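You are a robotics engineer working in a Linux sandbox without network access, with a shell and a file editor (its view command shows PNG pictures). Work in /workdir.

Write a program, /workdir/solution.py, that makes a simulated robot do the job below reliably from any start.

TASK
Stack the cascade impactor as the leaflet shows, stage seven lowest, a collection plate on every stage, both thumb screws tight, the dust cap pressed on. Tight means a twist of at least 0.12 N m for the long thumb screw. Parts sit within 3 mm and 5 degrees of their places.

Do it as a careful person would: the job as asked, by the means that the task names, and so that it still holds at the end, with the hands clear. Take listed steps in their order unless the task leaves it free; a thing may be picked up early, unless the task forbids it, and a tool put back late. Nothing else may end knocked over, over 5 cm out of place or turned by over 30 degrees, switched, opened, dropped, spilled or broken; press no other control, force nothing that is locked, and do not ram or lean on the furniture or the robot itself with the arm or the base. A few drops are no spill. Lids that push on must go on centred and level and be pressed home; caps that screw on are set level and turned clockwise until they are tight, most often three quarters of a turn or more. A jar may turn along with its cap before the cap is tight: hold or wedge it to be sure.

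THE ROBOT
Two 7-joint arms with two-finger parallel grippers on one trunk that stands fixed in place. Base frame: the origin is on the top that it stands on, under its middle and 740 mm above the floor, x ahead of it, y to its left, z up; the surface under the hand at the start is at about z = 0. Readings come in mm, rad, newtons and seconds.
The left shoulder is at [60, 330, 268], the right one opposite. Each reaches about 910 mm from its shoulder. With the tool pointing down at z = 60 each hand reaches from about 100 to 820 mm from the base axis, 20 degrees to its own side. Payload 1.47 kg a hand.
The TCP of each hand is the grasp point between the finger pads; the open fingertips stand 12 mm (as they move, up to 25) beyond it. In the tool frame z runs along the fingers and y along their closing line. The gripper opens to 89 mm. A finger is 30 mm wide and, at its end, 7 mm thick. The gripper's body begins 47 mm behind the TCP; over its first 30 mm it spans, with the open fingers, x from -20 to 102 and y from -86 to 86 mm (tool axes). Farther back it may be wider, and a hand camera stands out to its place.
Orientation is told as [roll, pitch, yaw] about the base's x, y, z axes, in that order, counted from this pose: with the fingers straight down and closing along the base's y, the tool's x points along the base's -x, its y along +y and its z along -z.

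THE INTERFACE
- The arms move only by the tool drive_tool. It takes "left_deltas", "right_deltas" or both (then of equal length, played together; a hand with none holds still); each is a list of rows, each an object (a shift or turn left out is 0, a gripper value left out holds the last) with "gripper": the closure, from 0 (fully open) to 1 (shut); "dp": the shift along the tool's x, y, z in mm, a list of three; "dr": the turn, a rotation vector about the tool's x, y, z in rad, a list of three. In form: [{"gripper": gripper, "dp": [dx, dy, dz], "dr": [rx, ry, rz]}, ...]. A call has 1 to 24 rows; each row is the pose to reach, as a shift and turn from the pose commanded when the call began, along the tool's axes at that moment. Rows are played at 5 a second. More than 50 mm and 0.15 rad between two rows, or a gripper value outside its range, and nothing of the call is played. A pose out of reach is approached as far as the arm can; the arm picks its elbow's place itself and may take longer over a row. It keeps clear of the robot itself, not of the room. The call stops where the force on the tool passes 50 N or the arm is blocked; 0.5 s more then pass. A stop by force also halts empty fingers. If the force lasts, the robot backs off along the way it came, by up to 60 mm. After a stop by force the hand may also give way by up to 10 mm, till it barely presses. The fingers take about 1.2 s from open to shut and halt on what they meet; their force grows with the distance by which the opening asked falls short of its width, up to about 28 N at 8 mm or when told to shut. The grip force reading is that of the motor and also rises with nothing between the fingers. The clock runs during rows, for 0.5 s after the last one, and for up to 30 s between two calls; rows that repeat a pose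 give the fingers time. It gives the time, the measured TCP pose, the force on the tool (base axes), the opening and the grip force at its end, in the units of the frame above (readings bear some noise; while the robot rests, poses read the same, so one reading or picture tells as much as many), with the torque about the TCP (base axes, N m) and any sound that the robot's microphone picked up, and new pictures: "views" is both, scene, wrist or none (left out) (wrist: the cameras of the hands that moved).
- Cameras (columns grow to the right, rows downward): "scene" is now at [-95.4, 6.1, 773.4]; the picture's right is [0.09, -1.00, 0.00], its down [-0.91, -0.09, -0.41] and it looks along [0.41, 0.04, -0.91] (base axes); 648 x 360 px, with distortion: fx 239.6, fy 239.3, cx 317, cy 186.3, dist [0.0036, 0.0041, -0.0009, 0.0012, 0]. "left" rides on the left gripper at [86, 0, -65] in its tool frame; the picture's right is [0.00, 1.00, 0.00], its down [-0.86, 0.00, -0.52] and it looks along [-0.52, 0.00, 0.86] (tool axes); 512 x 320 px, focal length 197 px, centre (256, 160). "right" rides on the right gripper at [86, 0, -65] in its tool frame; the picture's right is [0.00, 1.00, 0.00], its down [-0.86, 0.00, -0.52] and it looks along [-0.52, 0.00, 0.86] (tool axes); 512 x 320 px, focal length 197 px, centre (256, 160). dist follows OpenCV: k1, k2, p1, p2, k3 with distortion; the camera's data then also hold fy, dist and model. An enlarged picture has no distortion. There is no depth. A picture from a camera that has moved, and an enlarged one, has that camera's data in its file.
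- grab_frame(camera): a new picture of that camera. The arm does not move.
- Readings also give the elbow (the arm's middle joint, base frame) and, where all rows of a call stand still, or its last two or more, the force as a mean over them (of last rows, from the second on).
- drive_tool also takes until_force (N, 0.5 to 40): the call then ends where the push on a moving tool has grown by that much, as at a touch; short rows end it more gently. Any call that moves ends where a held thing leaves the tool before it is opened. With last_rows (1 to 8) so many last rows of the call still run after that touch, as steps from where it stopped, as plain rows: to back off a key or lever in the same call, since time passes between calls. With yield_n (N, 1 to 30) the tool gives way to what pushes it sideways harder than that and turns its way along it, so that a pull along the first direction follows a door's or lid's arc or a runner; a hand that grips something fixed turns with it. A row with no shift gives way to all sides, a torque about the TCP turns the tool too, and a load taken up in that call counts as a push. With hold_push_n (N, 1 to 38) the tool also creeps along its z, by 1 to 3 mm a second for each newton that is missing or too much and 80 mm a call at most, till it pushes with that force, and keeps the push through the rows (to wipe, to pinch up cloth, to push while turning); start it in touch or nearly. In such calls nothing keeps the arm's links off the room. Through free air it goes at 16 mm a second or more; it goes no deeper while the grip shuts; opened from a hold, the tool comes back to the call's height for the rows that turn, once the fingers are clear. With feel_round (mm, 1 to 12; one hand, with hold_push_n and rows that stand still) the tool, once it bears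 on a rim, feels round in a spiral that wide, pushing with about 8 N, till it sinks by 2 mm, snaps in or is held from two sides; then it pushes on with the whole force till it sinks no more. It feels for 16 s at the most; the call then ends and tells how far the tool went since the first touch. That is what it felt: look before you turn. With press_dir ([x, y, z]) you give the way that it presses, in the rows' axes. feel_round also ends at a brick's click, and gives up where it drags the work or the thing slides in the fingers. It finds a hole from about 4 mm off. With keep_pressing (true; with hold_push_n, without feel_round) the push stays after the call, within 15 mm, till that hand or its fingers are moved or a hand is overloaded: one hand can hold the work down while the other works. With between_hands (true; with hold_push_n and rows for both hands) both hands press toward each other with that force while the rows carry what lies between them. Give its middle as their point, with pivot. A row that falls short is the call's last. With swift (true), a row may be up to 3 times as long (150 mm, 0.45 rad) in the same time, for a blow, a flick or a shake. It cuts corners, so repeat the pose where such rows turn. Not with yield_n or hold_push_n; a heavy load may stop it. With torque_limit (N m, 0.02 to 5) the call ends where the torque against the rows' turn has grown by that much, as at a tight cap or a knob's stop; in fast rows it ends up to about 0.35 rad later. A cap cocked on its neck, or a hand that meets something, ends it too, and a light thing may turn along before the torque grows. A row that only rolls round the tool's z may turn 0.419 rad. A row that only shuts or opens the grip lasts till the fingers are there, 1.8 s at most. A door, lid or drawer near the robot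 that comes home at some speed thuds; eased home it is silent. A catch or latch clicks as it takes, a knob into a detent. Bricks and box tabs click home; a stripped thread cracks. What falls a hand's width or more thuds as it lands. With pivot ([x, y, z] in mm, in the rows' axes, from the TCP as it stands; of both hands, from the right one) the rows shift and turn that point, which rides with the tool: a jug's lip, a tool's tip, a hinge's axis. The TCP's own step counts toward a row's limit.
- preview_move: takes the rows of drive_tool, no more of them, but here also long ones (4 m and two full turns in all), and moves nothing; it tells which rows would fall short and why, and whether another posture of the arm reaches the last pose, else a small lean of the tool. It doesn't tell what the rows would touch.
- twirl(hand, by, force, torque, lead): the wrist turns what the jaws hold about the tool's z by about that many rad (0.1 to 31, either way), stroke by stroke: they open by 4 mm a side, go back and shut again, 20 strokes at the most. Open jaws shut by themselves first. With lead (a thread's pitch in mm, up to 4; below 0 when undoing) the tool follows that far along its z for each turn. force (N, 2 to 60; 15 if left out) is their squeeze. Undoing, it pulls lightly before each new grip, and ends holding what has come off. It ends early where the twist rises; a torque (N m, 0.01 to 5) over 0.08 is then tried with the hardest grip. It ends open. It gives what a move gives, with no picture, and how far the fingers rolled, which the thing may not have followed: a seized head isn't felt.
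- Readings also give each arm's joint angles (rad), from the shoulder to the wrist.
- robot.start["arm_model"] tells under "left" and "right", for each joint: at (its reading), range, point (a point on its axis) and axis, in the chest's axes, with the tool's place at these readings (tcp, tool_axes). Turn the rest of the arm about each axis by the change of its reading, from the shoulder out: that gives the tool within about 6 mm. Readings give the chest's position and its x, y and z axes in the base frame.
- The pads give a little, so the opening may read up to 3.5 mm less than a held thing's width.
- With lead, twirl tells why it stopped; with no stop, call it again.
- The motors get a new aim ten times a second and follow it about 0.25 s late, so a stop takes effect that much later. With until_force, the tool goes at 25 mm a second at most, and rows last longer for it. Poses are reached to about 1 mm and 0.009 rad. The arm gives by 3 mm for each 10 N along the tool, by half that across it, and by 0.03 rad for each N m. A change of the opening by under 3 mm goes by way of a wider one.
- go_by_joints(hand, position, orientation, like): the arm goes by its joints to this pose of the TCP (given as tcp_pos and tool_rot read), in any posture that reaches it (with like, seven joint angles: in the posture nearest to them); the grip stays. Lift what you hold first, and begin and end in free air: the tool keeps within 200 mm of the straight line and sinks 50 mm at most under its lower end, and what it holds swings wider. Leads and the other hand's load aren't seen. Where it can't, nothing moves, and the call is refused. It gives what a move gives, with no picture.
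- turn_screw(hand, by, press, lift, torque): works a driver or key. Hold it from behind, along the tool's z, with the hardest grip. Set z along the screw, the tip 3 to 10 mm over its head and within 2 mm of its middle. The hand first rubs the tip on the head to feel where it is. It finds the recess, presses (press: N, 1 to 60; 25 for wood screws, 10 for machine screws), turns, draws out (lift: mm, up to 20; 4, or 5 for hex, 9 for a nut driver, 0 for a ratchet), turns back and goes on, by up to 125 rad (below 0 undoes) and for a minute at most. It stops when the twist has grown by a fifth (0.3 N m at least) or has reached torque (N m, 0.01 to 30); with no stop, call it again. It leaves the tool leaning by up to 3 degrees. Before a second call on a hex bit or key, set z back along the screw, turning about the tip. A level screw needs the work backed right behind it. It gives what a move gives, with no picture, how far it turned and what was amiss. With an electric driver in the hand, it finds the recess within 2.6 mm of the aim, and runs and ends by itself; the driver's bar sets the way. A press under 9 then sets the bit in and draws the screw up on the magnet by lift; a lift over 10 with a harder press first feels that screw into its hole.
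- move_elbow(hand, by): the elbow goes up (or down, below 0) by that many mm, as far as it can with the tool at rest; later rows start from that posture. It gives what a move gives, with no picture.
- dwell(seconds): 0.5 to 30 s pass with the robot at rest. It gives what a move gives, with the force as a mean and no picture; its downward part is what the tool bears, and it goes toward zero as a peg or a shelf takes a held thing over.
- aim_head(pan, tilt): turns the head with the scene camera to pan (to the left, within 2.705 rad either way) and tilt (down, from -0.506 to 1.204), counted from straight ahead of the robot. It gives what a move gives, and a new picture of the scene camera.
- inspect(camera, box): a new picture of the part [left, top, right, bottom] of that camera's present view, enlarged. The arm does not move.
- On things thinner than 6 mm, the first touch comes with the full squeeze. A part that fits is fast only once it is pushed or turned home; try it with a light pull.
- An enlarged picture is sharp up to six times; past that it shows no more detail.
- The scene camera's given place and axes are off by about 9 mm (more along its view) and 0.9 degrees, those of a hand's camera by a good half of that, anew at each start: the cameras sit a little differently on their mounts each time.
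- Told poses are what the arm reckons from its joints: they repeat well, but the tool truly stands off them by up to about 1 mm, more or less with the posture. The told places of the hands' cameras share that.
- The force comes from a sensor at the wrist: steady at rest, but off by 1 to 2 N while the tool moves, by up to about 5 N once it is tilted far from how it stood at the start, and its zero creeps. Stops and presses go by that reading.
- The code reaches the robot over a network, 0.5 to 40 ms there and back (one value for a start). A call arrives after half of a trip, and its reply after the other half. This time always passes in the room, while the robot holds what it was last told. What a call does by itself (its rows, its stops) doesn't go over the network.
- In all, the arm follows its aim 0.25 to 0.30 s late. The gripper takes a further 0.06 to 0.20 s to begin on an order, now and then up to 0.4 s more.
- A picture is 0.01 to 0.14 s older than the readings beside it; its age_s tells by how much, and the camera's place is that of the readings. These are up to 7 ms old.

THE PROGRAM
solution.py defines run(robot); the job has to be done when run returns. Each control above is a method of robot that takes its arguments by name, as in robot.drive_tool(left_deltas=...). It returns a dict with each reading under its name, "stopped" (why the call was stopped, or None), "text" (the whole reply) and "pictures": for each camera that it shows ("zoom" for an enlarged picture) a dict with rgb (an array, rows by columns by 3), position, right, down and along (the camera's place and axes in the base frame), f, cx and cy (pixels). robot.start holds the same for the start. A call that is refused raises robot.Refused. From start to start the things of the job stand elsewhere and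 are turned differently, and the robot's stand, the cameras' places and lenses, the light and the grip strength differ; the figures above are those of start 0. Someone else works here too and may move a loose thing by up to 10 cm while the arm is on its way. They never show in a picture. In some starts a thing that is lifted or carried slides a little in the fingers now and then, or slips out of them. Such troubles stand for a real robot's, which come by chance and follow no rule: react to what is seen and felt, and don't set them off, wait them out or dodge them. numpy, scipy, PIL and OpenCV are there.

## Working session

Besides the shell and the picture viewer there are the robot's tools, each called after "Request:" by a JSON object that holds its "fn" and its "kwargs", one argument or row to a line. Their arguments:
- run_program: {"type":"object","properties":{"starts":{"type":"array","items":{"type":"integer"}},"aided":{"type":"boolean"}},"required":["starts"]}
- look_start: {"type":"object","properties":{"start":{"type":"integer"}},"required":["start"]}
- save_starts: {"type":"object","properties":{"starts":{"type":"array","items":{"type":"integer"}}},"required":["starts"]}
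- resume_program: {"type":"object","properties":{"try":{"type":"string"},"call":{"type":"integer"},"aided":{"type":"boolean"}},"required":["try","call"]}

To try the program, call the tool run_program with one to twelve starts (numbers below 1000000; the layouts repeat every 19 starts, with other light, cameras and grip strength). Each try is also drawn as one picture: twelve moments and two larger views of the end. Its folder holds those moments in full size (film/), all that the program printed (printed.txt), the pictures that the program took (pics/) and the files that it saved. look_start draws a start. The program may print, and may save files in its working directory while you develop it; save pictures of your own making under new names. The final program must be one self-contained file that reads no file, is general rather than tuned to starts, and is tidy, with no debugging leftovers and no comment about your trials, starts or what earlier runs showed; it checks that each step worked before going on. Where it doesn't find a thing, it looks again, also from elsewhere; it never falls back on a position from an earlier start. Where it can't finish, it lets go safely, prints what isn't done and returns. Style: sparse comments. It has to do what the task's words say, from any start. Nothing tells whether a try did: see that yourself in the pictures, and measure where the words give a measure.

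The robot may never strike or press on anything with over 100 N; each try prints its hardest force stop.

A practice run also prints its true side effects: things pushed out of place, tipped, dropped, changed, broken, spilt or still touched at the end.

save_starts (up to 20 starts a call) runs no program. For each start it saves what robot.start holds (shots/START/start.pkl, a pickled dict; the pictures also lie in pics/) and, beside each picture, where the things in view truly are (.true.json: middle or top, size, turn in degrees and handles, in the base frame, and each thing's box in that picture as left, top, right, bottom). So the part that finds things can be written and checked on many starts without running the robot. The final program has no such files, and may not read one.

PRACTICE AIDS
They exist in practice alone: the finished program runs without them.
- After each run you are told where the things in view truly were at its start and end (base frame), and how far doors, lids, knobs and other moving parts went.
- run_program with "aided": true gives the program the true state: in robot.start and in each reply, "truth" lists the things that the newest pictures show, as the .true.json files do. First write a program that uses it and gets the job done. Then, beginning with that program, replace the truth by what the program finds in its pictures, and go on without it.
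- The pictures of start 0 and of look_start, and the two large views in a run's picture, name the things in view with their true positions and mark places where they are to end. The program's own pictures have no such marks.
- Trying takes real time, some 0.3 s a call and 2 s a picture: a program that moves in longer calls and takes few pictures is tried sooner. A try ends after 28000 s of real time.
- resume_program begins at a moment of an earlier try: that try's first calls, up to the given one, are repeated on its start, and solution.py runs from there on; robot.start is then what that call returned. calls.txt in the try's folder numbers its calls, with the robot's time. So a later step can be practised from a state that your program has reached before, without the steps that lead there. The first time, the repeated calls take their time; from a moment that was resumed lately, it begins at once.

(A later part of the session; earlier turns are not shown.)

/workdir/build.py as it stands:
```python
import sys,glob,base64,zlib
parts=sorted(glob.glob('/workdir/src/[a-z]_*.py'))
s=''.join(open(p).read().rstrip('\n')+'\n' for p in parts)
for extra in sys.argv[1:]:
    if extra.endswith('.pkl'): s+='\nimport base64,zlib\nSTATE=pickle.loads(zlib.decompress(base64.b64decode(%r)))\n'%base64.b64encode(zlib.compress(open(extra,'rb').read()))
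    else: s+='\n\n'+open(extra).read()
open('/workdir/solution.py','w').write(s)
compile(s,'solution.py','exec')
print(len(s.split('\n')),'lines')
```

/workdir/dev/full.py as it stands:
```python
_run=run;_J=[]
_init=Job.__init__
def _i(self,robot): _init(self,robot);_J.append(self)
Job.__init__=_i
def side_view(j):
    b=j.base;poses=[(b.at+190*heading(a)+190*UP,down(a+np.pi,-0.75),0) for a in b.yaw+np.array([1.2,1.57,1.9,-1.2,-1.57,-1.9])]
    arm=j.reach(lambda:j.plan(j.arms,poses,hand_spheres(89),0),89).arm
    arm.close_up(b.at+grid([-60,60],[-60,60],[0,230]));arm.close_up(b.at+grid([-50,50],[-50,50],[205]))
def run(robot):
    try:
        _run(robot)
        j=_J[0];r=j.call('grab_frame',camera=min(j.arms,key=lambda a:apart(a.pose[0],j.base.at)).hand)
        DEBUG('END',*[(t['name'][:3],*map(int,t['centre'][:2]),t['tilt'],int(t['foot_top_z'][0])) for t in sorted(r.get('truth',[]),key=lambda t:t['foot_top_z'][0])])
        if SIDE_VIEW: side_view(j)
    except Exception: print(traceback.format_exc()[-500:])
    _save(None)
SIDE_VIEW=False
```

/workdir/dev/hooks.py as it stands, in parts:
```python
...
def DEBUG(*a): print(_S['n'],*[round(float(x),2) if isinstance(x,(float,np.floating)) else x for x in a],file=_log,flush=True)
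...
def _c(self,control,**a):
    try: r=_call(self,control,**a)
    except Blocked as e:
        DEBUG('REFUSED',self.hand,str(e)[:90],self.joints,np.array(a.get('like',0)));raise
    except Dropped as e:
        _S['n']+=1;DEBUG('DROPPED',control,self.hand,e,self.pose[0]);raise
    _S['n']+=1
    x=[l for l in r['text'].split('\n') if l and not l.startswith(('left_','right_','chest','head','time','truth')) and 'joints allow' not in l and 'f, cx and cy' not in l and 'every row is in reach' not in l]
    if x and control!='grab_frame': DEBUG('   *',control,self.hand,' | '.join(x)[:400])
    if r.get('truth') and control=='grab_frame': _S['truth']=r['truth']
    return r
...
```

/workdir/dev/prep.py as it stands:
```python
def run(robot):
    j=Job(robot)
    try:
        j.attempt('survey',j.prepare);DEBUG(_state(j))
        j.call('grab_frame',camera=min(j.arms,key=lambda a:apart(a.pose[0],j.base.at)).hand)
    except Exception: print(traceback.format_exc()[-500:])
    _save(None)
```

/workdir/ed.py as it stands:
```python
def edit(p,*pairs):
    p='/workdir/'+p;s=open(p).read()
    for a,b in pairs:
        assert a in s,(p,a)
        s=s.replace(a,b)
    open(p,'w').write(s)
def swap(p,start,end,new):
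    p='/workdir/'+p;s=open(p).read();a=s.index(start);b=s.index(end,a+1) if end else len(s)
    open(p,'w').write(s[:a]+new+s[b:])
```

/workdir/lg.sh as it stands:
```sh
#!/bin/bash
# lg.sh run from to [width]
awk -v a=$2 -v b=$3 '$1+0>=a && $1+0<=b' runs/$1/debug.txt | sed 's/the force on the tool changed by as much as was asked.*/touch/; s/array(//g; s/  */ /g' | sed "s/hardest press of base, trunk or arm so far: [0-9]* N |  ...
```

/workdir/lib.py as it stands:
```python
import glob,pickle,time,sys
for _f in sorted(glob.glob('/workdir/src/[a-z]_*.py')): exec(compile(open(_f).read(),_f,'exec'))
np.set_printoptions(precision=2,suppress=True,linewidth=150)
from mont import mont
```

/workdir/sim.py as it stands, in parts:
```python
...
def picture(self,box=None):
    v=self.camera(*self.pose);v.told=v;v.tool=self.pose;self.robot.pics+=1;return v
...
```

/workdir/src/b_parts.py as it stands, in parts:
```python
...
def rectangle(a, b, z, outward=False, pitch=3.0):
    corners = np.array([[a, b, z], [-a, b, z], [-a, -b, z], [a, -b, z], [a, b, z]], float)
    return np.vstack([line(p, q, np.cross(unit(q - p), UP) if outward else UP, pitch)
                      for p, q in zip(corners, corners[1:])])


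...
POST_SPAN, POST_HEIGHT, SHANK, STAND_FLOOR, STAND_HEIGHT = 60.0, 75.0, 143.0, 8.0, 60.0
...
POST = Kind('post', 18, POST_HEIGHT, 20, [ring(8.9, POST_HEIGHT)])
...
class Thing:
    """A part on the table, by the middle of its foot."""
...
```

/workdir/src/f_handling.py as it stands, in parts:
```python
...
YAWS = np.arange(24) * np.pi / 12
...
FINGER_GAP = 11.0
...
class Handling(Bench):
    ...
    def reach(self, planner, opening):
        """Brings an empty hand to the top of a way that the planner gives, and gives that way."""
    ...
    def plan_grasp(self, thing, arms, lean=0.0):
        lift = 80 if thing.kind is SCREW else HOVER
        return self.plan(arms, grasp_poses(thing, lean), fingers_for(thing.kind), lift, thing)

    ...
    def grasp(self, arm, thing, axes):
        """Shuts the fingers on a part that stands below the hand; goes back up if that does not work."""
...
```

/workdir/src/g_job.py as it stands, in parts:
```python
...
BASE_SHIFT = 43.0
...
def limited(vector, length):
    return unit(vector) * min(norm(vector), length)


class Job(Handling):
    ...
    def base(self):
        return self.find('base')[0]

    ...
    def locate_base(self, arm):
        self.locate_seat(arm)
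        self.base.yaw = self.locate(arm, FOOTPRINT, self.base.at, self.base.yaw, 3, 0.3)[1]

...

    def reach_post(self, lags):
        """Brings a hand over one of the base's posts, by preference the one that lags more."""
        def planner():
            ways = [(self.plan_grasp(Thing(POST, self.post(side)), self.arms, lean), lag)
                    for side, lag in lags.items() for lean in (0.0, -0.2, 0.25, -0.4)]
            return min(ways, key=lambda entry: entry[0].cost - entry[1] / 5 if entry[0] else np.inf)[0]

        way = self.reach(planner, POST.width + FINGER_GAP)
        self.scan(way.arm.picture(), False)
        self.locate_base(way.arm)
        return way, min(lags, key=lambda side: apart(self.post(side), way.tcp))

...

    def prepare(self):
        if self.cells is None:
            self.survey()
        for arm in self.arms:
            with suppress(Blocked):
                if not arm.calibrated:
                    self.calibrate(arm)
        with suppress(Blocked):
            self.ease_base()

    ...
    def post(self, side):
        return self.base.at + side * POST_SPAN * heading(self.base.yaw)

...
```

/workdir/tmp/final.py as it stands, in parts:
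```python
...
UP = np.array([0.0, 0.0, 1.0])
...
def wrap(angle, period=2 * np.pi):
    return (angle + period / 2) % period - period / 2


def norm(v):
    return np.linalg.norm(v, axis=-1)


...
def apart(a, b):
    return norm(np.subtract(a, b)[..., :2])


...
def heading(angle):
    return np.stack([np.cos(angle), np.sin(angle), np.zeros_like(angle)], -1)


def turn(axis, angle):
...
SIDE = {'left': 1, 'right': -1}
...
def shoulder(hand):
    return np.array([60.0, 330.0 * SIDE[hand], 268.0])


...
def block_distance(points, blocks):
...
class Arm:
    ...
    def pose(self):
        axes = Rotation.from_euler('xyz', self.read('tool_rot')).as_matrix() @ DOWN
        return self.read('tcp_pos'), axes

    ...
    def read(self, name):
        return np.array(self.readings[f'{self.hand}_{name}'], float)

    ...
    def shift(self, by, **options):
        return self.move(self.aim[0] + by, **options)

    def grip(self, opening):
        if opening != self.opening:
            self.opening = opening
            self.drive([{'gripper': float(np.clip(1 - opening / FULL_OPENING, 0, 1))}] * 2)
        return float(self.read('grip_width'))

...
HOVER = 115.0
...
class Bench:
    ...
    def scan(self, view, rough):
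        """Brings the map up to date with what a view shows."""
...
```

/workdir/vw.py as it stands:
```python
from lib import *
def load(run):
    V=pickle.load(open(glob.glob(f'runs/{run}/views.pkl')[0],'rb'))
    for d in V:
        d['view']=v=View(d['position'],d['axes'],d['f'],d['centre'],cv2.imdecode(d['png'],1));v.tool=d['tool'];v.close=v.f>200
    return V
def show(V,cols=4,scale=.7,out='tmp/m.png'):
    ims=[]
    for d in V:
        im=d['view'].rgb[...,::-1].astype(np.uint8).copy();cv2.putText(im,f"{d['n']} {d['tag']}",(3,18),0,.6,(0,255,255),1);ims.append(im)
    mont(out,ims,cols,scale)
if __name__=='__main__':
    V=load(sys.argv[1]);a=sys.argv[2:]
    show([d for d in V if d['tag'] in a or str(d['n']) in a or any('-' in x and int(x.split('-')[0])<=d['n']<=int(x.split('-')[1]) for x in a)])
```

```bash
cd /workdir; sed -i 's/self.base.yaw, 3, 0.3)\[1\]/self.base.yaw, 3, 0.45)[1]/' src/g_job.py; sed -i "s/ and 'joints allow' not in l//" dev/hooks.py; grep -h "joints allow" -r runs/00*/printed.txt | head -2 | cut -c1-300; python3 build.py dev/hooks.py dev/prep.py
```

```text
    ["right joints allow a turn about the tool's z of: [6.283, -1.396]"]
    ["left joints allow a turn about the tool's z of: [5.934, -1.222]"]
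2083 lines
```

Request:
{"fn": "run_program", "kwargs": {
  "starts": [141,150,160,169],
  "aided": true
}}

```text
start 141: the program ran to its end; ended at 267 s after 184 calls; force stops 0; side effects: none; picture: runs/028_start141/film.png
truly, at the start (base frame, mm): impactor base middle [175.0, 354.0, 38.0], turned 89.0 degrees; backup filter middle [178.0, 173.0, 5.0], turned 145.0 degrees; black jet stage middle [362.0, 683.0, 11.0], turned -96.0 degrees; collection plate middle [80.0, -61.0, 5.0], turned -153.0 degrees; purple jet stage middle [247.0, 530.0, 11.0], turned 108.0 degrees; collection plate middle [164.0, -23.0, 5.0], turned -27.0 degrees; blue jet stage middle [112.0, 650.0, 11.0], turned -129.0 degrees; collection plate middle [299.0, -126.0, 5.0], turned -120.0 degrees; green jet stage middle [360.0, 183.0, 11.0], turned 178.0 degrees; collection plate middle [77.0, -205.0, 5.0], turned 124.0 degrees; yellow jet stage middle [76.0, 543.0, 11.0], turned -60.0 degrees; collection plate middle [286.0, 6.0, 5.0], turned -54.0 degrees; orange jet stage middle [221.0, 676.0, 11.0], turned -78.0 degrees; collection plate middle [67.0, 183.0, 5.0], turned -170.0 degrees; red jet stage middle [252.0, 155.0, 11.0], turned 175.0 degrees; collection plate middle [355.0, 55.0, 5.0], turned 25.0 degrees
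truly, at the end (base frame, mm): impactor base middle [209.0, 394.0, 38.0], turned 98.0 degrees; backup filter middle [179.0, 170.0, 5.0], turned 145.0 degrees; black jet stage middle [362.0, 683.0, 11.0], turned -96.0 degrees; collection plate middle [80.0, -61.0, 5.0], turned -153.0 degrees; purple jet stage middle [247.0, 530.0, 11.0], turned 108.0 degrees; collection plate middle [164.0, -23.0, 5.0], turned -27.0 degrees; blue jet stage middle [112.0, 650.0, 11.0], turned -129.0 degrees; collection plate middle [299.0, -126.0, 5.0], turned -120.0 degrees; green jet stage middle [360.0, 183.0, 11.0], turned 178.0 degrees; collection plate middle [77.0, -205.0, 5.0], turned 124.0 degrees; yellow jet stage middle [76.0, 543.0, 11.0], turned -60.0 degrees; collection plate middle [286.0, 6.0, 5.0], turned -54.0 degrees; orange jet stage middle [221.0, 676.0, 11.0], turned -78.0 degrees; collection plate middle [67.0, 183.0, 5.0], turned -170.0 degrees; red jet stage middle [252.0, 155.0, 11.0], turned 175.0 degrees; collection plate middle [355.0, 55.0, 5.0], turned 25.0 degrees
survey: the stack is not as it should be
cpu 86

start 150: the program ran to its end; ended at 152 s after 118 calls; force stops 0; side effects: none; picture: runs/028_start150/film.png
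truly, at the start (base frame, mm): impactor base middle [183.0, 309.0, 38.0], turned -97.0 degrees; backup filter middle [221.0, 38.0, 5.0], turned 33.0 degrees; black jet stage middle [39.0, 662.0, 11.0], turned -118.0 degrees; collection plate middle [322.0, 165.0, 5.0], turned 106.0 degrees; purple jet stage middle [54.0, 199.0, 11.0], turned 175.0 degrees; collection plate middle [335.0, 82.0, 5.0], turned -98.0 degrees; blue jet stage middle [195.0, 611.0, 11.0], turned 142.0 degrees; collection plate middle [376.0, -24.0, 5.0], turned 95.0 degrees; green jet stage middle [347.0, 286.0, 11.0], turned 85.0 degrees; collection plate middle [130.0, 174.0, 5.0], turned -59.0 degrees; yellow jet stage middle [21.0, 446.0, 11.0], turned -172.0 degrees; collection plate middle [414.0, 205.0, 5.0], turned 7.0 degrees; orange jet stage middle [313.0, 711.0, 11.0], turned 43.0 degrees; collection plate middle [219.0, 155.0, 5.0], turned 1.0 degrees; red jet stage middle [201.0, 482.0, 11.0], turned -42.0 degrees; collection plate middle [7.0, 92.0, 5.0], turned -13.0 degrees
truly, at the end (base frame, mm): impactor base middle [218.0, 298.0, 38.0], turned -97.0 degrees; backup filter middle [221.0, 38.0, 5.0], turned 33.0 degrees; black jet stage middle [39.0, 662.0, 11.0], turned -118.0 degrees; collection plate middle [322.0, 165.0, 5.0], turned 106.0 degrees; purple jet stage middle [54.0, 199.0, 11.0], turned 175.0 degrees; collection plate middle [335.0, 82.0, 5.0], turned -98.0 degrees; blue jet stage middle [195.0, 611.0, 11.0], turned 142.0 degrees; collection plate middle [376.0, -24.0, 5.0], turned 95.0 degrees; green jet stage middle [347.0, 286.0, 11.0], turned 85.0 degrees; collection plate middle [130.0, 174.0, 5.0], turned -59.0 degrees; yellow jet stage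 middle [21.0, 446.0, 11.0], turned -172.0 degrees; collection plate middle [414.0, 205.0, 5.0], turned 7.0 degrees; orange jet stage middle [313.0, 711.0, 11.0], turned 43.0 degrees; collection plate middle [219.0, 155.0, 5.0], turned 1.0 degrees; red jet stage middle [201.0, 482.0, 11.0], turned -42.0 degrees; collection plate middle [7.0, 92.0, 5.0], turned -13.0 degrees
cpu 43

start 160: the program ran to its end; ended at 249 s after 167 calls; force stops 0; side effects: none; picture: runs/028_start160/film.png
truly, at the start (base frame, mm): impactor base middle [175.0, 354.0, 38.0], turned 89.0 degrees; backup filter middle [178.0, 173.0, 5.0], turned 145.0 degrees; black jet stage middle [362.0, 683.0, 11.0], turned -96.0 degrees; collection plate middle [80.0, -61.0, 5.0], turned -153.0 degrees; purple jet stage middle [247.0, 530.0, 11.0], turned 108.0 degrees; collection plate middle [164.0, -23.0, 5.0], turned -27.0 degrees; blue jet stage middle [112.0, 650.0, 11.0], turned -129.0 degrees; collection plate middle [299.0, -126.0, 5.0], turned -120.0 degrees; green jet stage middle [360.0, 183.0, 11.0], turned 178.0 degrees; collection plate middle [77.0, -205.0, 5.0], turned 124.0 degrees; yellow jet stage middle [76.0, 543.0, 11.0], turned -60.0 degrees; collection plate middle [286.0, 6.0, 5.0], turned -54.0 degrees; orange jet stage middle [221.0, 676.0, 11.0], turned -78.0 degrees; collection plate middle [67.0, 183.0, 5.0], turned -170.0 degrees; red jet stage middle [252.0, 155.0, 11.0], turned 175.0 degrees; collection plate middle [355.0, 55.0, 5.0], turned 25.0 degrees
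truly, at the end (base frame, mm): impactor base middle [204.0, 274.0, 38.0], turned 98.0 degrees; backup filter middle [180.0, 165.0, 5.0], turned 146.0 degrees; black jet stage middle [362.0, 683.0, 11.0], turned -96.0 degrees; collection plate middle [80.0, -61.0, 5.0], turned -153.0 degrees; purple jet stage middle [247.0, 530.0, 11.0], turned 108.0 degrees; collection plate middle [164.0, -23.0, 5.0], turned -27.0 degrees; blue jet stage middle [112.0, 650.0, 11.0], turned -129.0 degrees; collection plate middle [299.0, -126.0, 5.0], turned -120.0 degrees; green jet stage middle [360.0, 183.0, 11.0], turned 178.0 degrees; collection plate middle [77.0, -205.0, 5.0], turned 124.0 degrees; yellow jet stage middle [76.0, 543.0, 11.0], turned -60.0 degrees; collection plate middle [286.0, 6.0, 5.0], turned -54.0 degrees; orange jet stage middle [221.0, 676.0, 11.0], turned -78.0 degrees; collection plate middle [67.0, 183.0, 5.0], turned -170.0 degrees; red jet stage middle [252.0, 155.0, 11.0], turned 175.0 degrees; collection plate middle [355.0, 55.0, 5.0], turned 25.0 degrees
survey: the stack is not as it should be
cpu 73

start 169: the program ran to its end; ended at 162 s after 128 calls; force stops 0; side effects: none; picture: runs/028_start169/film.png
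truly, at the start (base frame, mm): impactor base middle [183.0, 309.0, 38.0], turned -97.0 degrees; backup filter middle [221.0, 38.0, 5.0], turned 33.0 degrees; black jet stage middle [39.0, 662.0, 11.0], turned -118.0 degrees; collection plate middle [322.0, 165.0, 5.0], turned 106.0 degrees; purple jet stage middle [54.0, 199.0, 11.0], turned 175.0 degrees; collection plate middle [335.0, 82.0, 5.0], turned -98.0 degrees; blue jet stage middle [195.0, 611.0, 11.0], turned 142.0 degrees; collection plate middle [376.0, -24.0, 5.0], turned 95.0 degrees; green jet stage middle [347.0, 286.0, 11.0], turned 85.0 degrees; collection plate middle [130.0, 174.0, 5.0], turned -59.0 degrees; yellow jet stage middle [21.0, 446.0, 11.0], turned -172.0 degrees; collection plate middle [414.0, 205.0, 5.0], turned 7.0 degrees; orange jet stage middle [313.0, 711.0, 11.0], turned 43.0 degrees; collection plate middle [219.0, 155.0, 5.0], turned 1.0 degrees; red jet stage middle [201.0, 482.0, 11.0], turned -42.0 degrees; collection plate middle [7.0, 92.0, 5.0], turned -13.0 degrees
truly, at the end (base frame, mm): impactor base middle [219.0, 298.0, 38.0], turned -98.0 degrees; backup filter middle [221.0, 38.0, 5.0], turned 33.0 degrees; black jet stage middle [39.0, 662.0, 11.0], turned -118.0 degrees; collection plate middle [322.0, 165.0, 5.0], turned 106.0 degrees; purple jet stage middle [54.0, 199.0, 11.0], turned 175.0 degrees; collection plate middle [335.0, 82.0, 5.0], turned -98.0 degrees; blue jet stage middle [195.0, 611.0, 11.0], turned 142.0 degrees; collection plate middle [376.0, -24.0, 5.0], turned 95.0 degrees; green jet stage middle [347.0, 286.0, 11.0], turned 85.0 degrees; collection plate middle [130.0, 174.0, 5.0], turned -59.0 degrees; yellow jet stage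 middle [21.0, 446.0, 11.0], turned -172.0 degrees; collection plate middle [414.0, 205.0, 5.0], turned 7.0 degrees; orange jet stage middle [313.0, 711.0, 11.0], turned 43.0 degrees; collection plate middle [219.0, 155.0, 5.0], turned 1.0 degrees; red jet stage middle [201.0, 482.0, 11.0], turned -42.0 degrees; collection plate middle [7.0, 92.0, 5.0], turned -13.0 degrees
cpu 45
```

```bash
cd /workdir; sed -i "s/ and 'f, cx and cy' not in l/ and 'joints allow' not in l and 'f, cx and cy' not in l/" dev/hooks.py; for s in 141 150 160 169; do echo == $s; sed -i "s/[a-z]* joints allow a turn about the tool's z of: \[[^]]*\]//g; s/ | *$//" runs/028_start$s/debug.txt; ./lg.sh 028_start$s 0 300 200 | grep -v "route\|calib\|\(left\|right\) *$"; done; python3 vw.py 028_start160 70-170
```

```text
== 141
85 locate [176.39 354.07 34. ] [ 1.18 -0.57 0.73] 0.0 0.44
86 locate [177.57 353.49 0. ] [-1.98 0.77 0.16] 0.0 0.38
86 ease [177.57 353.49 0. ] [ 37.24 -21.5 0. ] right 2.63 -0.39
91 grip True 17.7 25.7 [ 0.4 -0.7 1. ] [-0.05 0.31 0.11]
92 dragged -1 [ 18.62 -10.75 0. ] [13.5 -7.7 0.2] [-3.9 7.1 0.2] [ 0.15 0.1 -0.13]
95 locate [187.02 348.1 34. ] [-2.74 -2.38 0.33] 0.0 0.38
96 locate [184.28 345.72 0. ] [-2.29 0.93 -1.4 ] -6.18 0.41
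100 locate [182.5 346.61 34. ] [ 1.11 -0.71 0.87] 0.0 0.33
101 locate [183.62 345.9 0. ] [-0.74 0.06 0.64] -0.0 0.48
106 grip True 18.0 25.6 [0.2 0.3 0.3] [ 0.09 0.37 -0.09]
107 dragged -1 [ 2.7 -10.38 0. ] [ 0.2 -7.8 0.6] [-1.3 7. 0.2] [ 0.16 0.02 -0.01]
110 locate [183.76 340.44 34. ] [ 0.73 -2.51 0.55] 0.0 0.23
111 locate [184.49 337.93 0. ] [-1.93 1.35 -1.31] 0.0 0.33
115 locate [184.4 339.23 34. ] [-0.19 -0.88 0.78] 0.0 0.31
116 locate [184.21 338.34 0. ] [-0.7 0.13 0.68] 0.0 0.47
121 grip True 18.0 25.4 [1.5 1.6 0.2] [0.45 0.28 0.61]
122 dragged -1 [ 9.23 -33.54 0. ] [ 5.2 -30.2 0.8] [-1.4 8.6 0.2] [ 0.22 0.02 -0.08]
125 locate [187.85 317.2 34. ] [ 0.24 -6.99 0.27] 0.0 0.28
126 locate [188.09 310.22 0. ] [-1.68 1.03 -0.99] -0.0 0.33
130 locate [186.59 310.26 34. ] [ 2.1 -0. 0.79] 0.0 0.43
131 locate [188.69 310.26 0. ] [-2.9 0.1 -1.12] 0.0 0.4
137 grip True 18.0 25.8 [ 0.8 -2.6 1.2] [0.99 0.19 0.21]
138 dragged 1 [ 9.5 61.41 0. ] [12.3 57. -1.8] [ 2.6 -12.4 3. ] [-0.02 0.01 -0.11]
141 locate [197.3 350.16 34. ] [-7.01 14.45 -0.64] 0.0 0.37
142 locate [190.29 364.6 0. ] [-1.59 0.48 -0.97] 0.18 0.43
149 locate [188.67 365.02 34. ] [1.95 0.76 1.03] 0.0 0.42
150 locate [190.63 365.78 0. ] [-3.16 -1.78 -1.35] 0.0 0.36
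155 grip True 17.7 25.9 [ 1.2 -1.9 0. ] [ 0.06 -0.17 -0.29]
157 dragged -1 [ 22.94 -88.42 0. ] [ 22.5 -85.8 0.7] [-2.8 10. 0.1] [ 0.2 0.06 -0.04]
160 locate [206.38 305.72 34. ] [ -1.15 -26.07 -1.5 ] 0.0 0.19
161 locate [205.23 279.65 0. ] [-2.09 -1.72 -1.5 ] -0.15 0.39
165 locate [205.23 279.65 34. ] [ 0.38 -1.57 1.5 ] 0.0 0.34
166 locate [205.61 278.08 0. ] [-2.04 3.11 -1.27] 0.0 0.35
171 grip True 16.4 26.4 [-0.5 -0.1 0.4] [-0.24 -0.02 -0.29]
173 dragged 1 [ 2.06 124.4 0. ] [ 2.6 122.8 -0.2] [-0.1 -6.9 0.1] [-0.17 0.03 0. ]
176 locate [207.43 364.04 34. ] [ 5.85 26.32 -1.5 ] 0.0 0.14
176 TROUBLE survey the stack is not as it should be
182 review [207.43 364.04 34. ] [217.98 375.02 34.12] -1.44 -1.44 0.02
183 review [207.43 364.04 34. ] [211.28 394.82 34.54] -1.44 -1.43 0.6
== 150
58 locate [179.01 309.47 34. ] [ 1.08 -0.39 0.3 ] 0.0 0.48
59 locate [180.09 309.08 0. ] [-2.93 0.86 -1.5 ] 0.0 0.39
59 ease [180.09 309.08 0. ] [ 41.53 -11.13 0. ] right 2.56 -0.39
64 grip True 17.6 27.6 [0.1 0.5 0.4] [-0.34 0.02 -0.39]
65 dragged -1 [20.77 -5.56 0. ] [14.2 -4.4 0.2] [-6.6 2.6 0.2] [-0.03 0.11 -0.03]
68 locate [190.03 306. 34. ] [-3.02 -0.7 0. ] 0.0 0.44
69 locate [187. 305.3 0. ] [-0.26 0.45 -0.01] 0.1 0.42
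73 locate [186.72 306. 34. ] [ 0.77 -0.34 0.33] 0.0 0.38
74 locate [187.49 305.66 0. ] [-0.73 0.15 0.02] 0.0 0.5
79 grip True 18.0 27.7 [-0.2 1.2 0.1] [-0.3 0.33 0.21]
80 dragged 1 [32.42 -6.56 0. ] [25.3 -5.2 -0.3] [-6.5 2.2 0.1] [ 0.08 -0.06 0.01]
83 locate [205.2 302.02 34. ] [-4.25 0.79 -0.2 ] 0.0 0.32
84 locate [200.94 302.81 0. ] [-0.14 0.07 0.29] -0.17 0.5
91 locate [201.11 302.79 34. ] [ 1.77 -0.8 1.13] 0.0 0.39
92 locate [202.88 301.99 0. ] [-2.25 0.93 0.2 ] 0.0 0.38
97 grip True 18.0 27.6 [-1. -1.4 0.2] [-0.42 -0.3 -0.49]
98 dragged -1 [23.26 -4.75 0. ] [19.5 -2.9 -0.7] [-7.3 1.7 1.2] [-0.08 0.19 -0.08]
101 locate [216.53 299.96 34. ] [-3.61 0.14 1.06] 0.0 0.33
102 locate [212.92 300.09 0. ] [-0.6 0.51 0.45] 0.12 0.41
106 locate [210.03 299.85 34. ] [2.32 1. 1.5 ] 0.0 0.41
107 locate [212.35 300.85 0. ] [-3.67 -0.02 -1.09] 0.0 0.37
112 grip True 18.0 27.6 [ 0. -2.5 0.1] [-0.55 0.02 -0.59]
113 dragged 1 [11.87 -3.15 0. ] [ 8.5 -2.3 -0.3] [-5.9 3.5 -0.1] [ 0.18 0.12 -0.01]
116 locate [218.3 299.24 34. ] [-1.71 -0.35 1.24] 0.0 0.34
117 locate [216.59 298.89 0. ] [-2.93 0. -1.47] -0.06 0.41
== 160
84 locate [176.44 353.97 34. ] [ 1.23 -0.44 0.67] 0.0 0.45
85 locate [177.67 353.54 0. ] [-3.32 0.73 -1.37] 0.0 0.33
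85 ease [177.67 353.54 0. ] [ 37.24 -21.5 0. ] right 2.63 -0.39
91 grip True 17.7 28.0 [-0.5 0.5 -0.7] [-0.24 -0.03 0.71]
92 dragged -1 [ 18.62 -10.75 0. ] [13.8 -7.6 0.2] [-4.9 7.1 -0.7] [ 0.06 0.17 -0.13]
95 locate [187.33 348.22 34. ] [-2.59 -2.14 0.64] 0.0 0.43
96 locate [184.73 346.08 0. ] [-2.64 0.68 -1.5 ] -6.18 0.37
100 locate [184.66 345.92 34. ] [ 0.51 -0.03 0. ] 0.0 0.35
101 locate [185.17 345.89 0. ] [-0.51 -0.12 0.28] 0.0 0.43
106 grip True 18.0 27.9 [ 0. 0. -0.5] [ 0.23 0.29 -0.09]
107 dragged -1 [ 2.72 -10.34 0. ] [ 0.6 -7.6 0.1] [-1.4 9.2 -0.6] [ 0.15 0.08 -0.06]
110 locate [185.59 340.57 34. ] [ 0.34 -1.74 -0.08] 0.0 0.3
111 locate [185.92 338.82 0. ] [-1.54 1.39 -1.41] -0.0 0.34
115 locate [185.23 338.7 34. ] [ 0.44 -0.02 0.06] 0.0 0.34
116 locate [185.67 338.68 0. ] [-0.45 -0.16 0.38] 0.0 0.44
121 grip True 18.0 27.8 [ 0.4 0.7 -0.9] [ 0.44 0.22 -0.09]
122 dragged -1 [ 9.94 -35.87 0. ] [ 6. -32.4 0.6] [-1.3 9.5 -0.9] [ 0.16 0.15 -0.05]
125 locate [189.87 316. 34. ] [ 1.44 -8.24 -0.33] 0.0 0.34
126 locate [191.3 307.77 0. ] [-1.33 1.26 -1.45] 0.0 0.34
130 locate [189.11 307.83 34. ] [ 1.24 -0.4 0.45] 0.0 0.43
131 locate [190.34 307.43 0. ] [-3.35 0.04 -1.5 ] 0.0 0.34
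136 grip True 18.0 28.6 [ 0.1 3.6 -0.5] [0.31 0.35 0.11]
137 dragged 1 [ 8.61 66.11 0. ] [11.4 61. -2.4] [ 3.3 -7.4 -0.4] [-0.22 0.03 -0.01]
140 locate [198.32 350.13 34. ] [-6.77 16.88 0.43] 0.0 0.44
141 locate [191.55 367.01 0. ] [-2.98 1.99 -1.5 ] 0.18 0.37
148 locate [190.88 366.18 34. ] [0.89 0.44 0.62] 0.0 0.46
149 locate [191.78 366.62 0. ] [-3.04 -1.79 -1.5 ] -0.0 0.37
154 grip True 17.7 27.6 [ 0.6 -0.8 0.5] [0.23 0.53 0.01]
156 dragged -1 [ 23.99 -93.21 0. ] [ 22.9 -91.6 0.3] [-1.7 10.8 0.1] [ 0.1 0.09 -0.06]
159 locate [207.81 302.5 34. ] [ 2.43 -24.22 1.08] 0.0 0.17
159 TROUBLE survey the stack is not as it should be
165 review [207.81 302.5 34. ] [218.55 293.33 35.5 ] -1.29 -1.34 0.01
166 review [207.81 302.5 34. ] [207.17 274.34 34.12] -1.29 -1.44 0.59
== 169
68 locate [180.62 309.37 34. ] [ 0.64 -0.24 0.07] 0.0 0.41
69 locate [181.26 309.12 0. ] [-3.03 0.89 -1.5 ] 0.0 0.33
69 ease [181.26 309.12 0. ] [ 41.53 -11.13 0. ] right 2.56 -0.39
74 grip True 17.6 27.9 [ 0.1 -0.3 -0.3] [ 0. -0.13 -0.39]
75 dragged -1 [20.77 -5.56 0. ] [13.3 -4. 0. ] [-6.6 2.6 0.3] [-0.01 0.19 -0.06]
78 locate [190.57 306.32 34. ] [-2.81 -0.56 0.09] 0.0 0.39
79 locate [187.77 305.76 0. ] [-2.14 0.84 -1.5 ] 0.09 0.37
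83 locate [187.38 306.27 34. ] [ 0.45 -0.13 -0.29] 0.0 0.34
84 locate [187.83 306.15 0. ] [-0.9 0.26 -0.54] 0.0 0.44
89 grip True 18.1 27.7 [ 0.4 -0.9 0.7] [-0.16 0.24 -0.09]
90 dragged 1 [31.9 -6.7 0. ] [25.1 -5.7 -0.1] [-6. 1.7 -0.3] [0.13 0.11 0.04]
93 locate [205.4 302.16 34. ] [-4.84 1.05 -0.55] 0.0 0.29
94 locate [200.56 303.21 0. ] [-0.24 0.11 -0.21] -0.17 0.47
101 locate [199.73 303.68 34. ] [ 0.68 -0.33 0.14] 0.0 0.48
102 locate [200.41 303.35 0. ] [-0.48 0.49 0.15] -0.0 0.4
107 grip True 18.1 27.7 [-0.5 -0.5 0. ] [-0.32 -0.34 0.31]
108 dragged -1 [26.82 -6.05 0. ] [22. -3.9 -1.9] [-7.6 2. 1.4] [ 0.1 0.15 -0.08]
111 locate [215.81 300.62 34. ] [-4.96 0.92 0.42] 0.0 0.43
112 locate [210.85 301.54 0. ] [-0.41 0.68 0.23] 0.13 0.43
116 locate [210.5 301.35 34. ] [ 0.53 0.16 -0.24] 0.0 0.53
117 locate [211.02 301.51 0. ] [-0.44 -0.21 -0.19] 0.0 0.44
122 grip True 18.1 27.8 [-0.1 -2.2 0.3] [-0.43 -0.61 0.21]
123 dragged 1 [15.28 -3.83 0. ] [12.2 -2.7 -1. ] [-6. 3.7 0.1] [ 0.2 0.03 -0.05]
126 locate [219.56 299.62 34. ] [-3.01 -0.01 0. ] 0.0 0.47
127 locate [216.56 299.61 0. ] [-0.12 -0.2 0.15] -0.08 0.51
```

View /workdir/tmp/m.png

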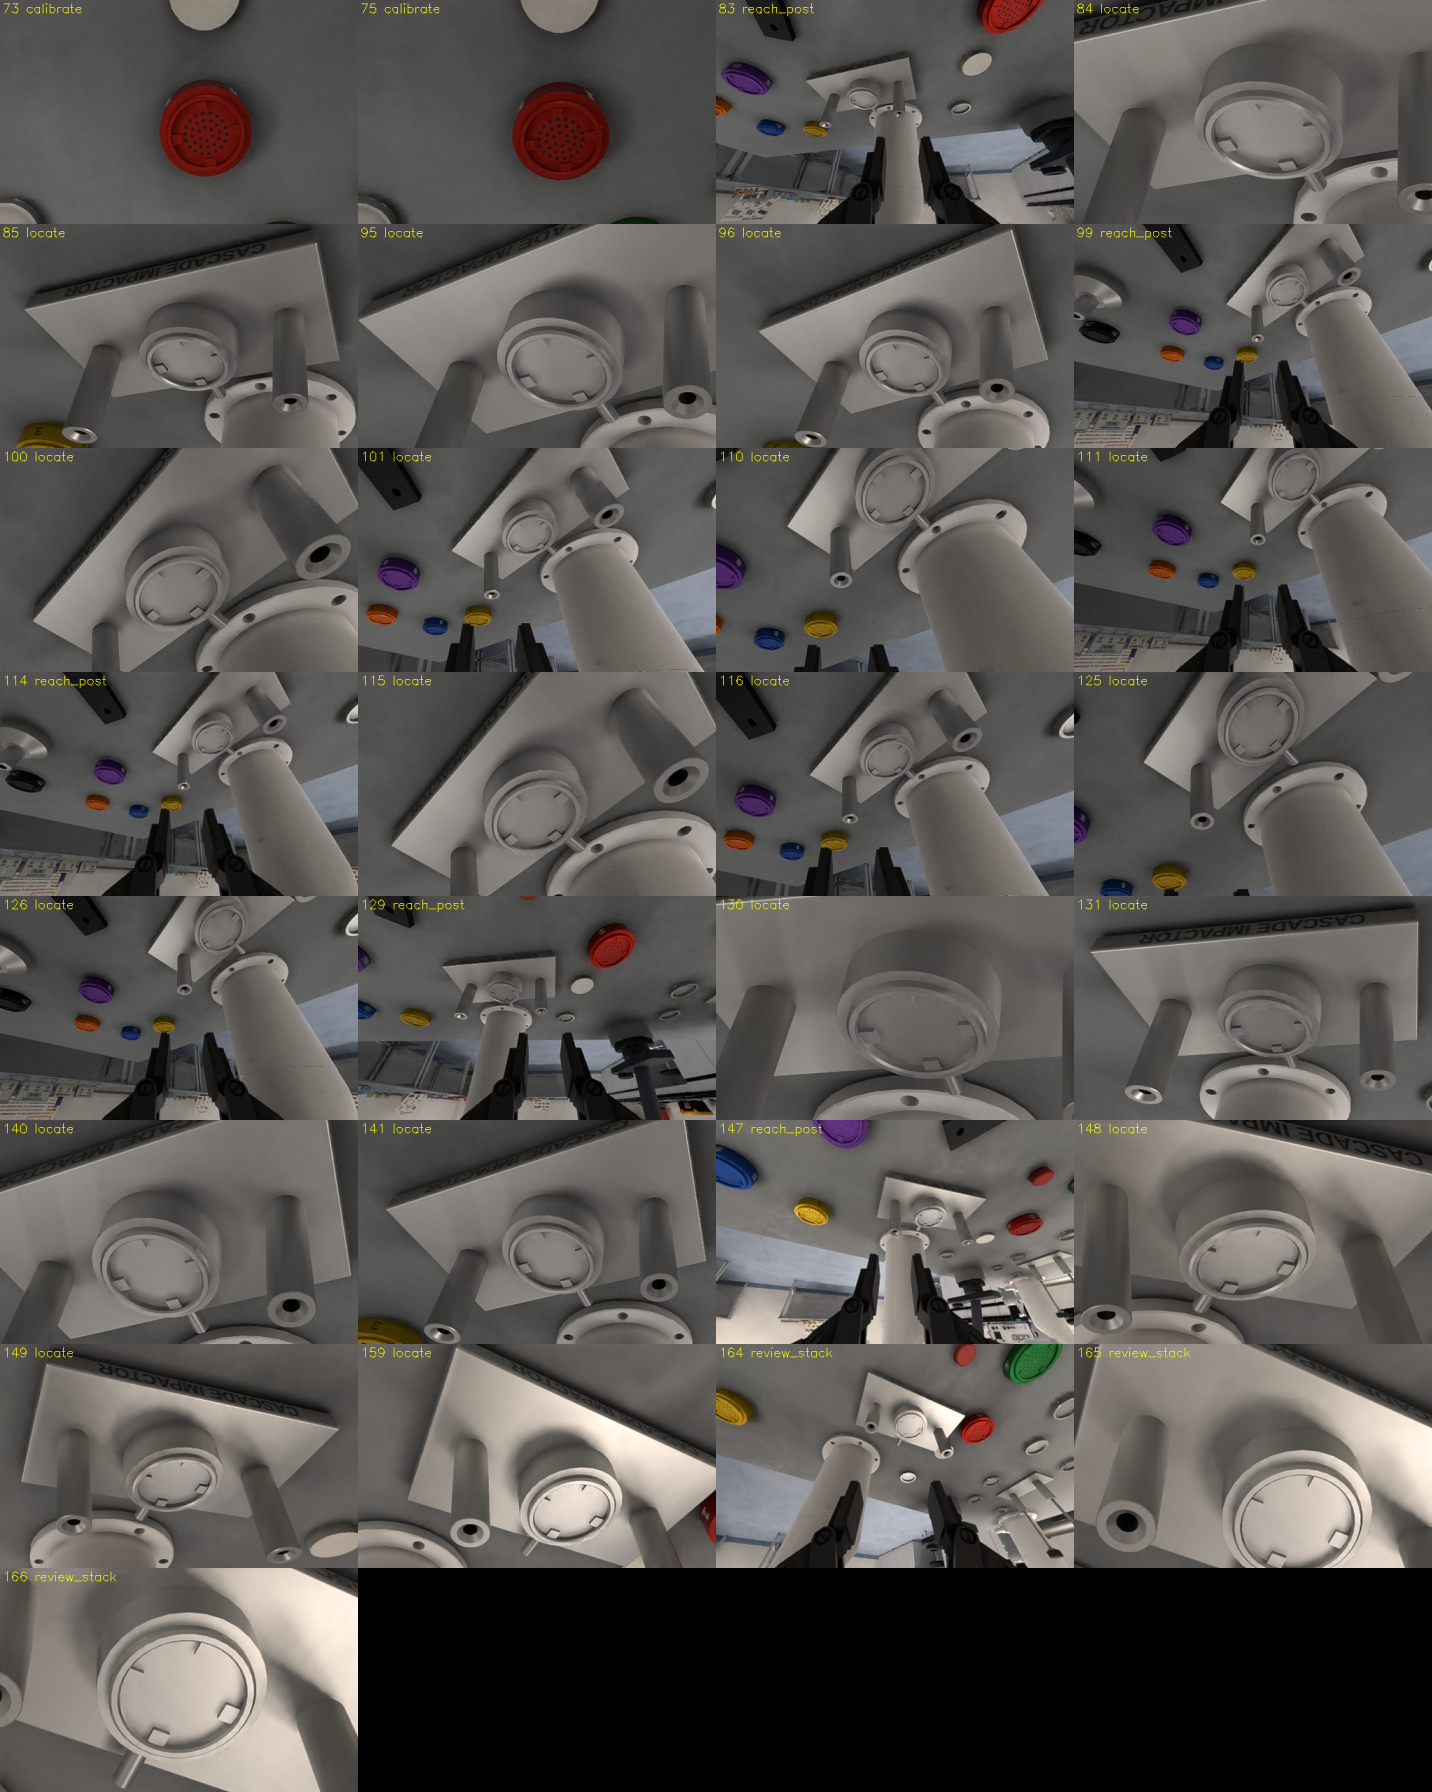

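```bash
cd /workdir; python3 - <<'E'
from ed import *
swap('src/g_job.py','    def reach_post(self, lags):','    def prepare(self):','''    def reach_post(self, lag):
        """Brings a hand over one of the base's posts, by preference the one that lags more."""
        def planner():
            ways = [(self.plan_grasp(Thing(POST, self.post(side)), self.arms, lean), norm(lag(side)) / 5)
                    for side in (1, -1) for lean in (0.0, -0.2, 0.25, -0.4)]
            return min(ways, key=lambda entry: entry[0].cost - entry[1] if entry[0] else np.inf)[0]

        way = self.reach(planner, POST.width + FINGER_GAP)
        self.scan(way.arm.picture(), False)
        self.locate_base(way.arm)
        return way, min((1, -1), key=lambda side: apart(self.post(side), way.tcp))

    def drag_post(self, way, side, by):
        arm = way.arm
        if not self.grasp(arm, Thing(POST, self.post(side)), way.axes):
            return self.failed_ways.append(way)
        self.base.relayed, start = True, arm.pose[0]
        arm.shift(by, step=3, until_force=25)
        DEBUG('dragged', side, by, arm.pose[0] - start, arm.read('force'), arm.read('moment'))
        self.base.at = self.base.at + (arm.pose[0] - start) * [0.7, 0.7, 0]
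        arm.grip(POST.width + FINGER_GAP)
        arm.shift(HOVER * UP, step=15)
        self.locate_base(arm)

    def ease_base(self):
        """Walks the base a little way off an arm's column, where it stands too near to be worked on."""
        nearest = min(apart(self.post(side), shoulder(hand)) for side in (-1, 0, 1) for hand in SIDE)
        if self.base.relayed or nearest > 150:
            return
        self.base.rough = False
        way, side = self.reach_post(lambda side: np.zeros(3))
        here, yaw, blocks = self.base.at.copy(), self.base.yaw, self.blocks(self.base)
        rim = rectangle(85, 45, 5)[:, 0] @ turn(2, yaw).T
        sites = [at for at in here + BASE_SHIFT * heading(YAWS) if block_distance(at + rim, blocks).min() > 8]
        site = min([here] + sites, key=self.site_cost)

        def lag(end):
            return site + end * POST_SPAN * heading(self.base.yaw + wrap(yaw - self.base.yaw, np.pi)) - self.post(end)

        DEBUG('ease', here, site - here, way.arm.hand, way.cost, way.axes[2, 0])
        for _ in range(6):
            by = limited(lag(side), np.clip(BASE_SHIFT / 2 + norm(lag(side)) - norm(lag(-side)), 0, BASE_SHIFT))
            if norm(by) < 6:
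                return
            self.drag_post(way, side, by)
            if max(norm(lag(1)), norm(lag(-1))) < 9:
                return
            way, side = self.reach_post(lag)

''')
E
OMP_NUM_THREADS=1 timeout 300 python3 sim.py 17 8;  python3 build.py dev/hooks.py dev/full.py; grep -H "FAILED WAY\|REFUSED\|DEVIATED\|TROUBLE\|DROPPED" runs/027_start1{33,34,35,37,40,43,44,46,69}/debug.txt | sed 's/array(//g; s/  */ /g; s#runs/027_start##; s#/debug.txt##' | cut -c1-170; grep -n "TROUBLE\|DROPPED" runs/027_start1{41,60}/debug.txt | cut -c1-150
```

```text
17 43s 636 152 sur:<ease [183. 309.   0.] [ 41.53 -11.13   0.  ]>,<TOUCH d -1>,<TOUCH d -3>,<TOUCH d -3> bla:relay,r pur:R1/120/4,g1.5,r blu:relay,r yel:g2.1,relay,r ora:l1.2 red:g1.7,l pla:g1.8,relay,l cap:g1.2,l
8 52s 666 156 sur:<ease [175. 354.   0.] [ 37.24 -21.5    0.  ]>,<TOUCH d -3>,<TOUCH d -5>,<TOUCH d -3>,<TOUCH d -5> bla:relay,r pla:R310/113/6,r pur:relay,r blu:relay,r pla:r1.3 gre:r1.2 pla:l(-0.20)1.6 yel:l(-0.20)1.6 pla:l1.3 ora:l1.3 pla:g1.8,relay,l pla:g2.2,relay,l yok:l1.6 scr:roll5.4 tig:roll5.3 tig:roll5.1
2098 lines
133:566 FAILED WAY left [318.2 191.15 233.4 ] [ 0.45 -0.58 0.03 2.06 0.02 1.66 -0.05] 0.67
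133:566 FAILED WAY left [318.47 190.68 233.4 ] [ 0.34 -0.58 0.1 2.06 0.05 1.66 2. ] 1.44
133:566 FAILED WAY left [318.69 191.21 233.4 ] [ 0.75 -0.59 -0.17 2.06 -0.09 1.67 -1.75] 1.95
137:131 DROPPED drive_tool right the black stage has slipped out [401.1 248.8 140. ]
137:131 TROUBLE black stage the black stage has slipped out
140:278 REFUSED left go_by_joints refused: it found no way there; nothing moved [-2.69 -0.45 -0.05 1.29 -0.03 2.29 0.05] [-1.72 -0.41 0.05 1.19 0.03 2.28 0.03]
140:378 REFUSED left go_by_joints refused: it found no way there; nothing moved [-2.49 -0.45 -0.05 1.3 -0.03 2.29 0.04] [-0.4 -0.45 0. 1.3 0. 2.29 0. ]
144:56 FAILED WAY right [131.96 267.35 30.66] [1.03 0.42 0.26 1.8 0.37 0.88 1.55] 2.84
144:58 FAILED WAY right [140.4 265.62 29.91] [ 0.66 0.73 0.48 1.46 0.43 1.25 -2. ] 3.73
146:315 REFUSED right go_by_joints refused: it found no way there; nothing moved [ 1.15 -0.45 0.02 1.3 0.01 2.29 -0.02] [-0.2 -0.45 0. 1.3 0. 2.29 0. ]
169:201 REFUSED left go_by_joints refused: it found no way there; nothing moved [ 2.41 -0.45 -0.01 1.3 -0. 2.29 0. ] [ 0.6 -0.45 0. 1.3 0. 2.29 0. ]
runs/027_start141/debug.txt:3:61 TROUBLE survey the right camera could not be calibrated
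runs/027_start160/debug.txt:146:475 DROPPED drive_tool right the green stage has slipped out [360.6 183.5  87.1]
runs/027_start160/debug.txt:147:475 TROUBLE green stage the green stage has slipped out
runs/027_start160/debug.txt:190:618 TROUBLE plate the plate does not go into its seat
```

```bash
cd /workdir; ./lg.sh 027_start133 555 585 200; echo; ./lg.sh 027_start160 585 660 200; grep -h calib runs/027_start141/debug.txt runs/026_start110/debug.txt | sed 's/  */ /g' | cut -c1-250; python3 vw.py 027_start160 596-650
```

```text
558 seen screw left [ -14.18 -171.43 8. ] ('screw', [ -15.38, -169.11, 8.41]), 0.62) cost 0.66 [ 1.03 0.23 0.73 1.98 -0.18 1. -0.25]
564 grip True 24.0 27.7 [0.2 0.3 0. ] [ 0.28 -0.19 -0.32]
566 FAILED WAY left [318.2 191.15 233.4 ] [ 0.45 -0.58 0.03 2.06 0.02 1.66 -0.05] 0.67
566 FAILED WAY left [318.47 190.68 233.4 ] [ 0.34 -0.58 0.1 2.06 0.05 1.66 2. ] 1.44
566 FAILED WAY left [318.69 191.21 233.4 ] [ 0.75 -0.59 -0.17 2.06 -0.09 1.67 -1.75] 1.95
566 route 500 45 217 5
571 over left 0.0 cost 2.83 [ 1.53 -0.96 -0.77 2.51 -0.61 1.45 1.1 ]
572 load [ 0.31 0. 168.1 ] [ -0.46 -0.19 167.85] 0.65 [ 0.72 -0.19 167.71] 0.01 0.66
573 tip [ -0.5 0.22 167.85] 0.44
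574 yoke [-0.33 -1.06 0. ] -0.0 0.01 0.5
576 tip [ -0.53 0.19 167.85] 0.44
576 hole [317.51 189.81 203. ] 0.56

586 locate [176.91 354.35 108.24] [ 1.73 -0.6 -0.25] 0.0 0.35
591 grip True 38.8 28.0 [-0.3 0.6 0. ] [-0.15 -0.06 0.56]
593 load [10.57 0. 29.42] [14.36 0.32 25.06] 0.25 [12.65 0.08 28.86] 0.07 0.28
594 locate [176.97 354.47 106. ] [ 0.13 -0.24 0. ] 0.0 0.54
599 * drive_tool left stopped in row 6 (left hand): touch
599 placed plate gap 5.02 [1.1 0.4 0.5] [0.52 0.29 5.02] drift [-1.01 0.27]
601 load [14.36 0.32 25.06] [12.55 1.57 26.95] 0.21 [14.64 1.07 26.07] -0.06 0.24
602 locate [176.97 354.47 106. ] [-0.4 0.36 0.22] 0.0 0.54
610 * drive_tool left stopped in row 5 (left hand): touch
610 placed plate gap 4.17 [-0.2 -0.1 0.5] [0.49 0.15 4.17] drift [-1.54 0.88]
612 load [12.55 1.57 26.95] [12.38 1.47 27.17] 0.21 [14.12 0.97 26.37] -0.05 0.25
613 locate [176.97 354.47 106. ] [-0.28 0.01 -0.1 ] 0.0 0.54
617 * drive_tool left stopped in row 4 (left hand): touch
617 placed plate gap 4.69 [-0.1 0.5 -0.2] [ 0.31 -0.15 4.69] drift [-1.43 0.52]
618 TROUBLE plate the plate does not go into its seat
623 load [14.12 0.97 26.37] [ 8.46 0.6 31.09] 0.26 [10.39 0.23 30.28] -0.06 0.44
628 * drive_tool left stopped in row 9 (left hand): touch
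628 aside [292. 514. 0.] 0.61 1.08
634 review [176.97 354.47 106. ] [176.75 354.69 106.44] 1.55 1.56 0.57
635 on top None
640 seen plate left [292. 514. 0.] ('plate', [292.1 , 514.02, 0.37]), 0.64) cost 1.27 [-0.27 0.07 -0.23 2.61 -0.37 0.79 -0.47]
645 grip True 39.1 27.4 [ 0. 0.5 -0.4] [-0.05 -0.01 0.04]
648 over left -0.4 cost 1.67 [-0.21 -0.88 -0.03 2.94 -0. 1.48 0.04]
649 load [10.18 0. 29.03] [10.04 0.29 28.05] 0.5 [10.04 0.3 28.06] -0.0 0.5
650 locate [176.97 354.47 106. ] [-0.34 0.21 0.13] 0.0 0.55
655 * drive_tool left stopped in row 10 (left hand): touch
655 placed plate gap 0.32 [0.2 0.4 0.7] [0.32 0.41 0.32] drift [-1.48 0.73]
658 locate [176.64 354.68 108.13] [1.41 0.62 0.89] 0.0 0.56
42 calib left orange stage 6 [-2.79 1.44 11.96] [-2.45 4.54 2.74] [220.17 675.99 21.99] [ 3.88 -0.01 0.14 -0.07 4.01 0.32 -1.53 -1.93 -0.3 3.14 -1.63 0.04 -0.06 2.42 0.08 -3.65 -0.14 -0.26]
61 calib right red stage 6 [1.48 0.26 2.38] [-3.27 -0.11 -0.51] [252.2 155.09 21.99] [ 6.12 -7.45 0.55 -0.02 2.56 -0.15 -0.21 0.05 0.57 -1.12 -5.33 -0.09 -1.63 3.02 -0.21 1.55 0.04 -0.43]
61 TROUBLE survey the right camera could not be calibrated
83 calib right green stage 6 [3.18 1.09 2.73] [-1.39 -5.67 -3.26] [359.64 183.24 22. ] [ 2.85 -0.28 0.09 -0.79 0.39 -0.22 -0.13 0.34 0.72 -0.08 -1.17 -0.26 -2.33 -0.04 -0.06 1.44 0.41 -0.29]
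54 calib left black stage 6 [-3.24 -2.84 4.34] [ 9.56 -6.34 -2.52] [376.19 433.78 21.99] [-0.2 0.9 0.22 0.22 -0.79 0.21 -0.67 -3.06 -0.14 0.85 2.11 -0.08 1.01 0.17 -0.05 -1.52 -0.19 0.24]
71 calib right black stage 0 [0. 0. 0.] [0. 0. 0.] [ 303.09 -116.84 22. ] []
71 TROUBLE survey the right camera could not be calibrated
93 calib right plate 6 [ 1.12 0.74 16.17] [ 0.68 -6.07 -4.23] [314.3 -58.64 10.01] [-0.26 -0.86 -0.52 -0.3 0.82 -0.06 -0.18 0.53 0. 0.66 0.18 0.02 0.38 0.25 -0.03 -0.18 -1.73 0.55]
```

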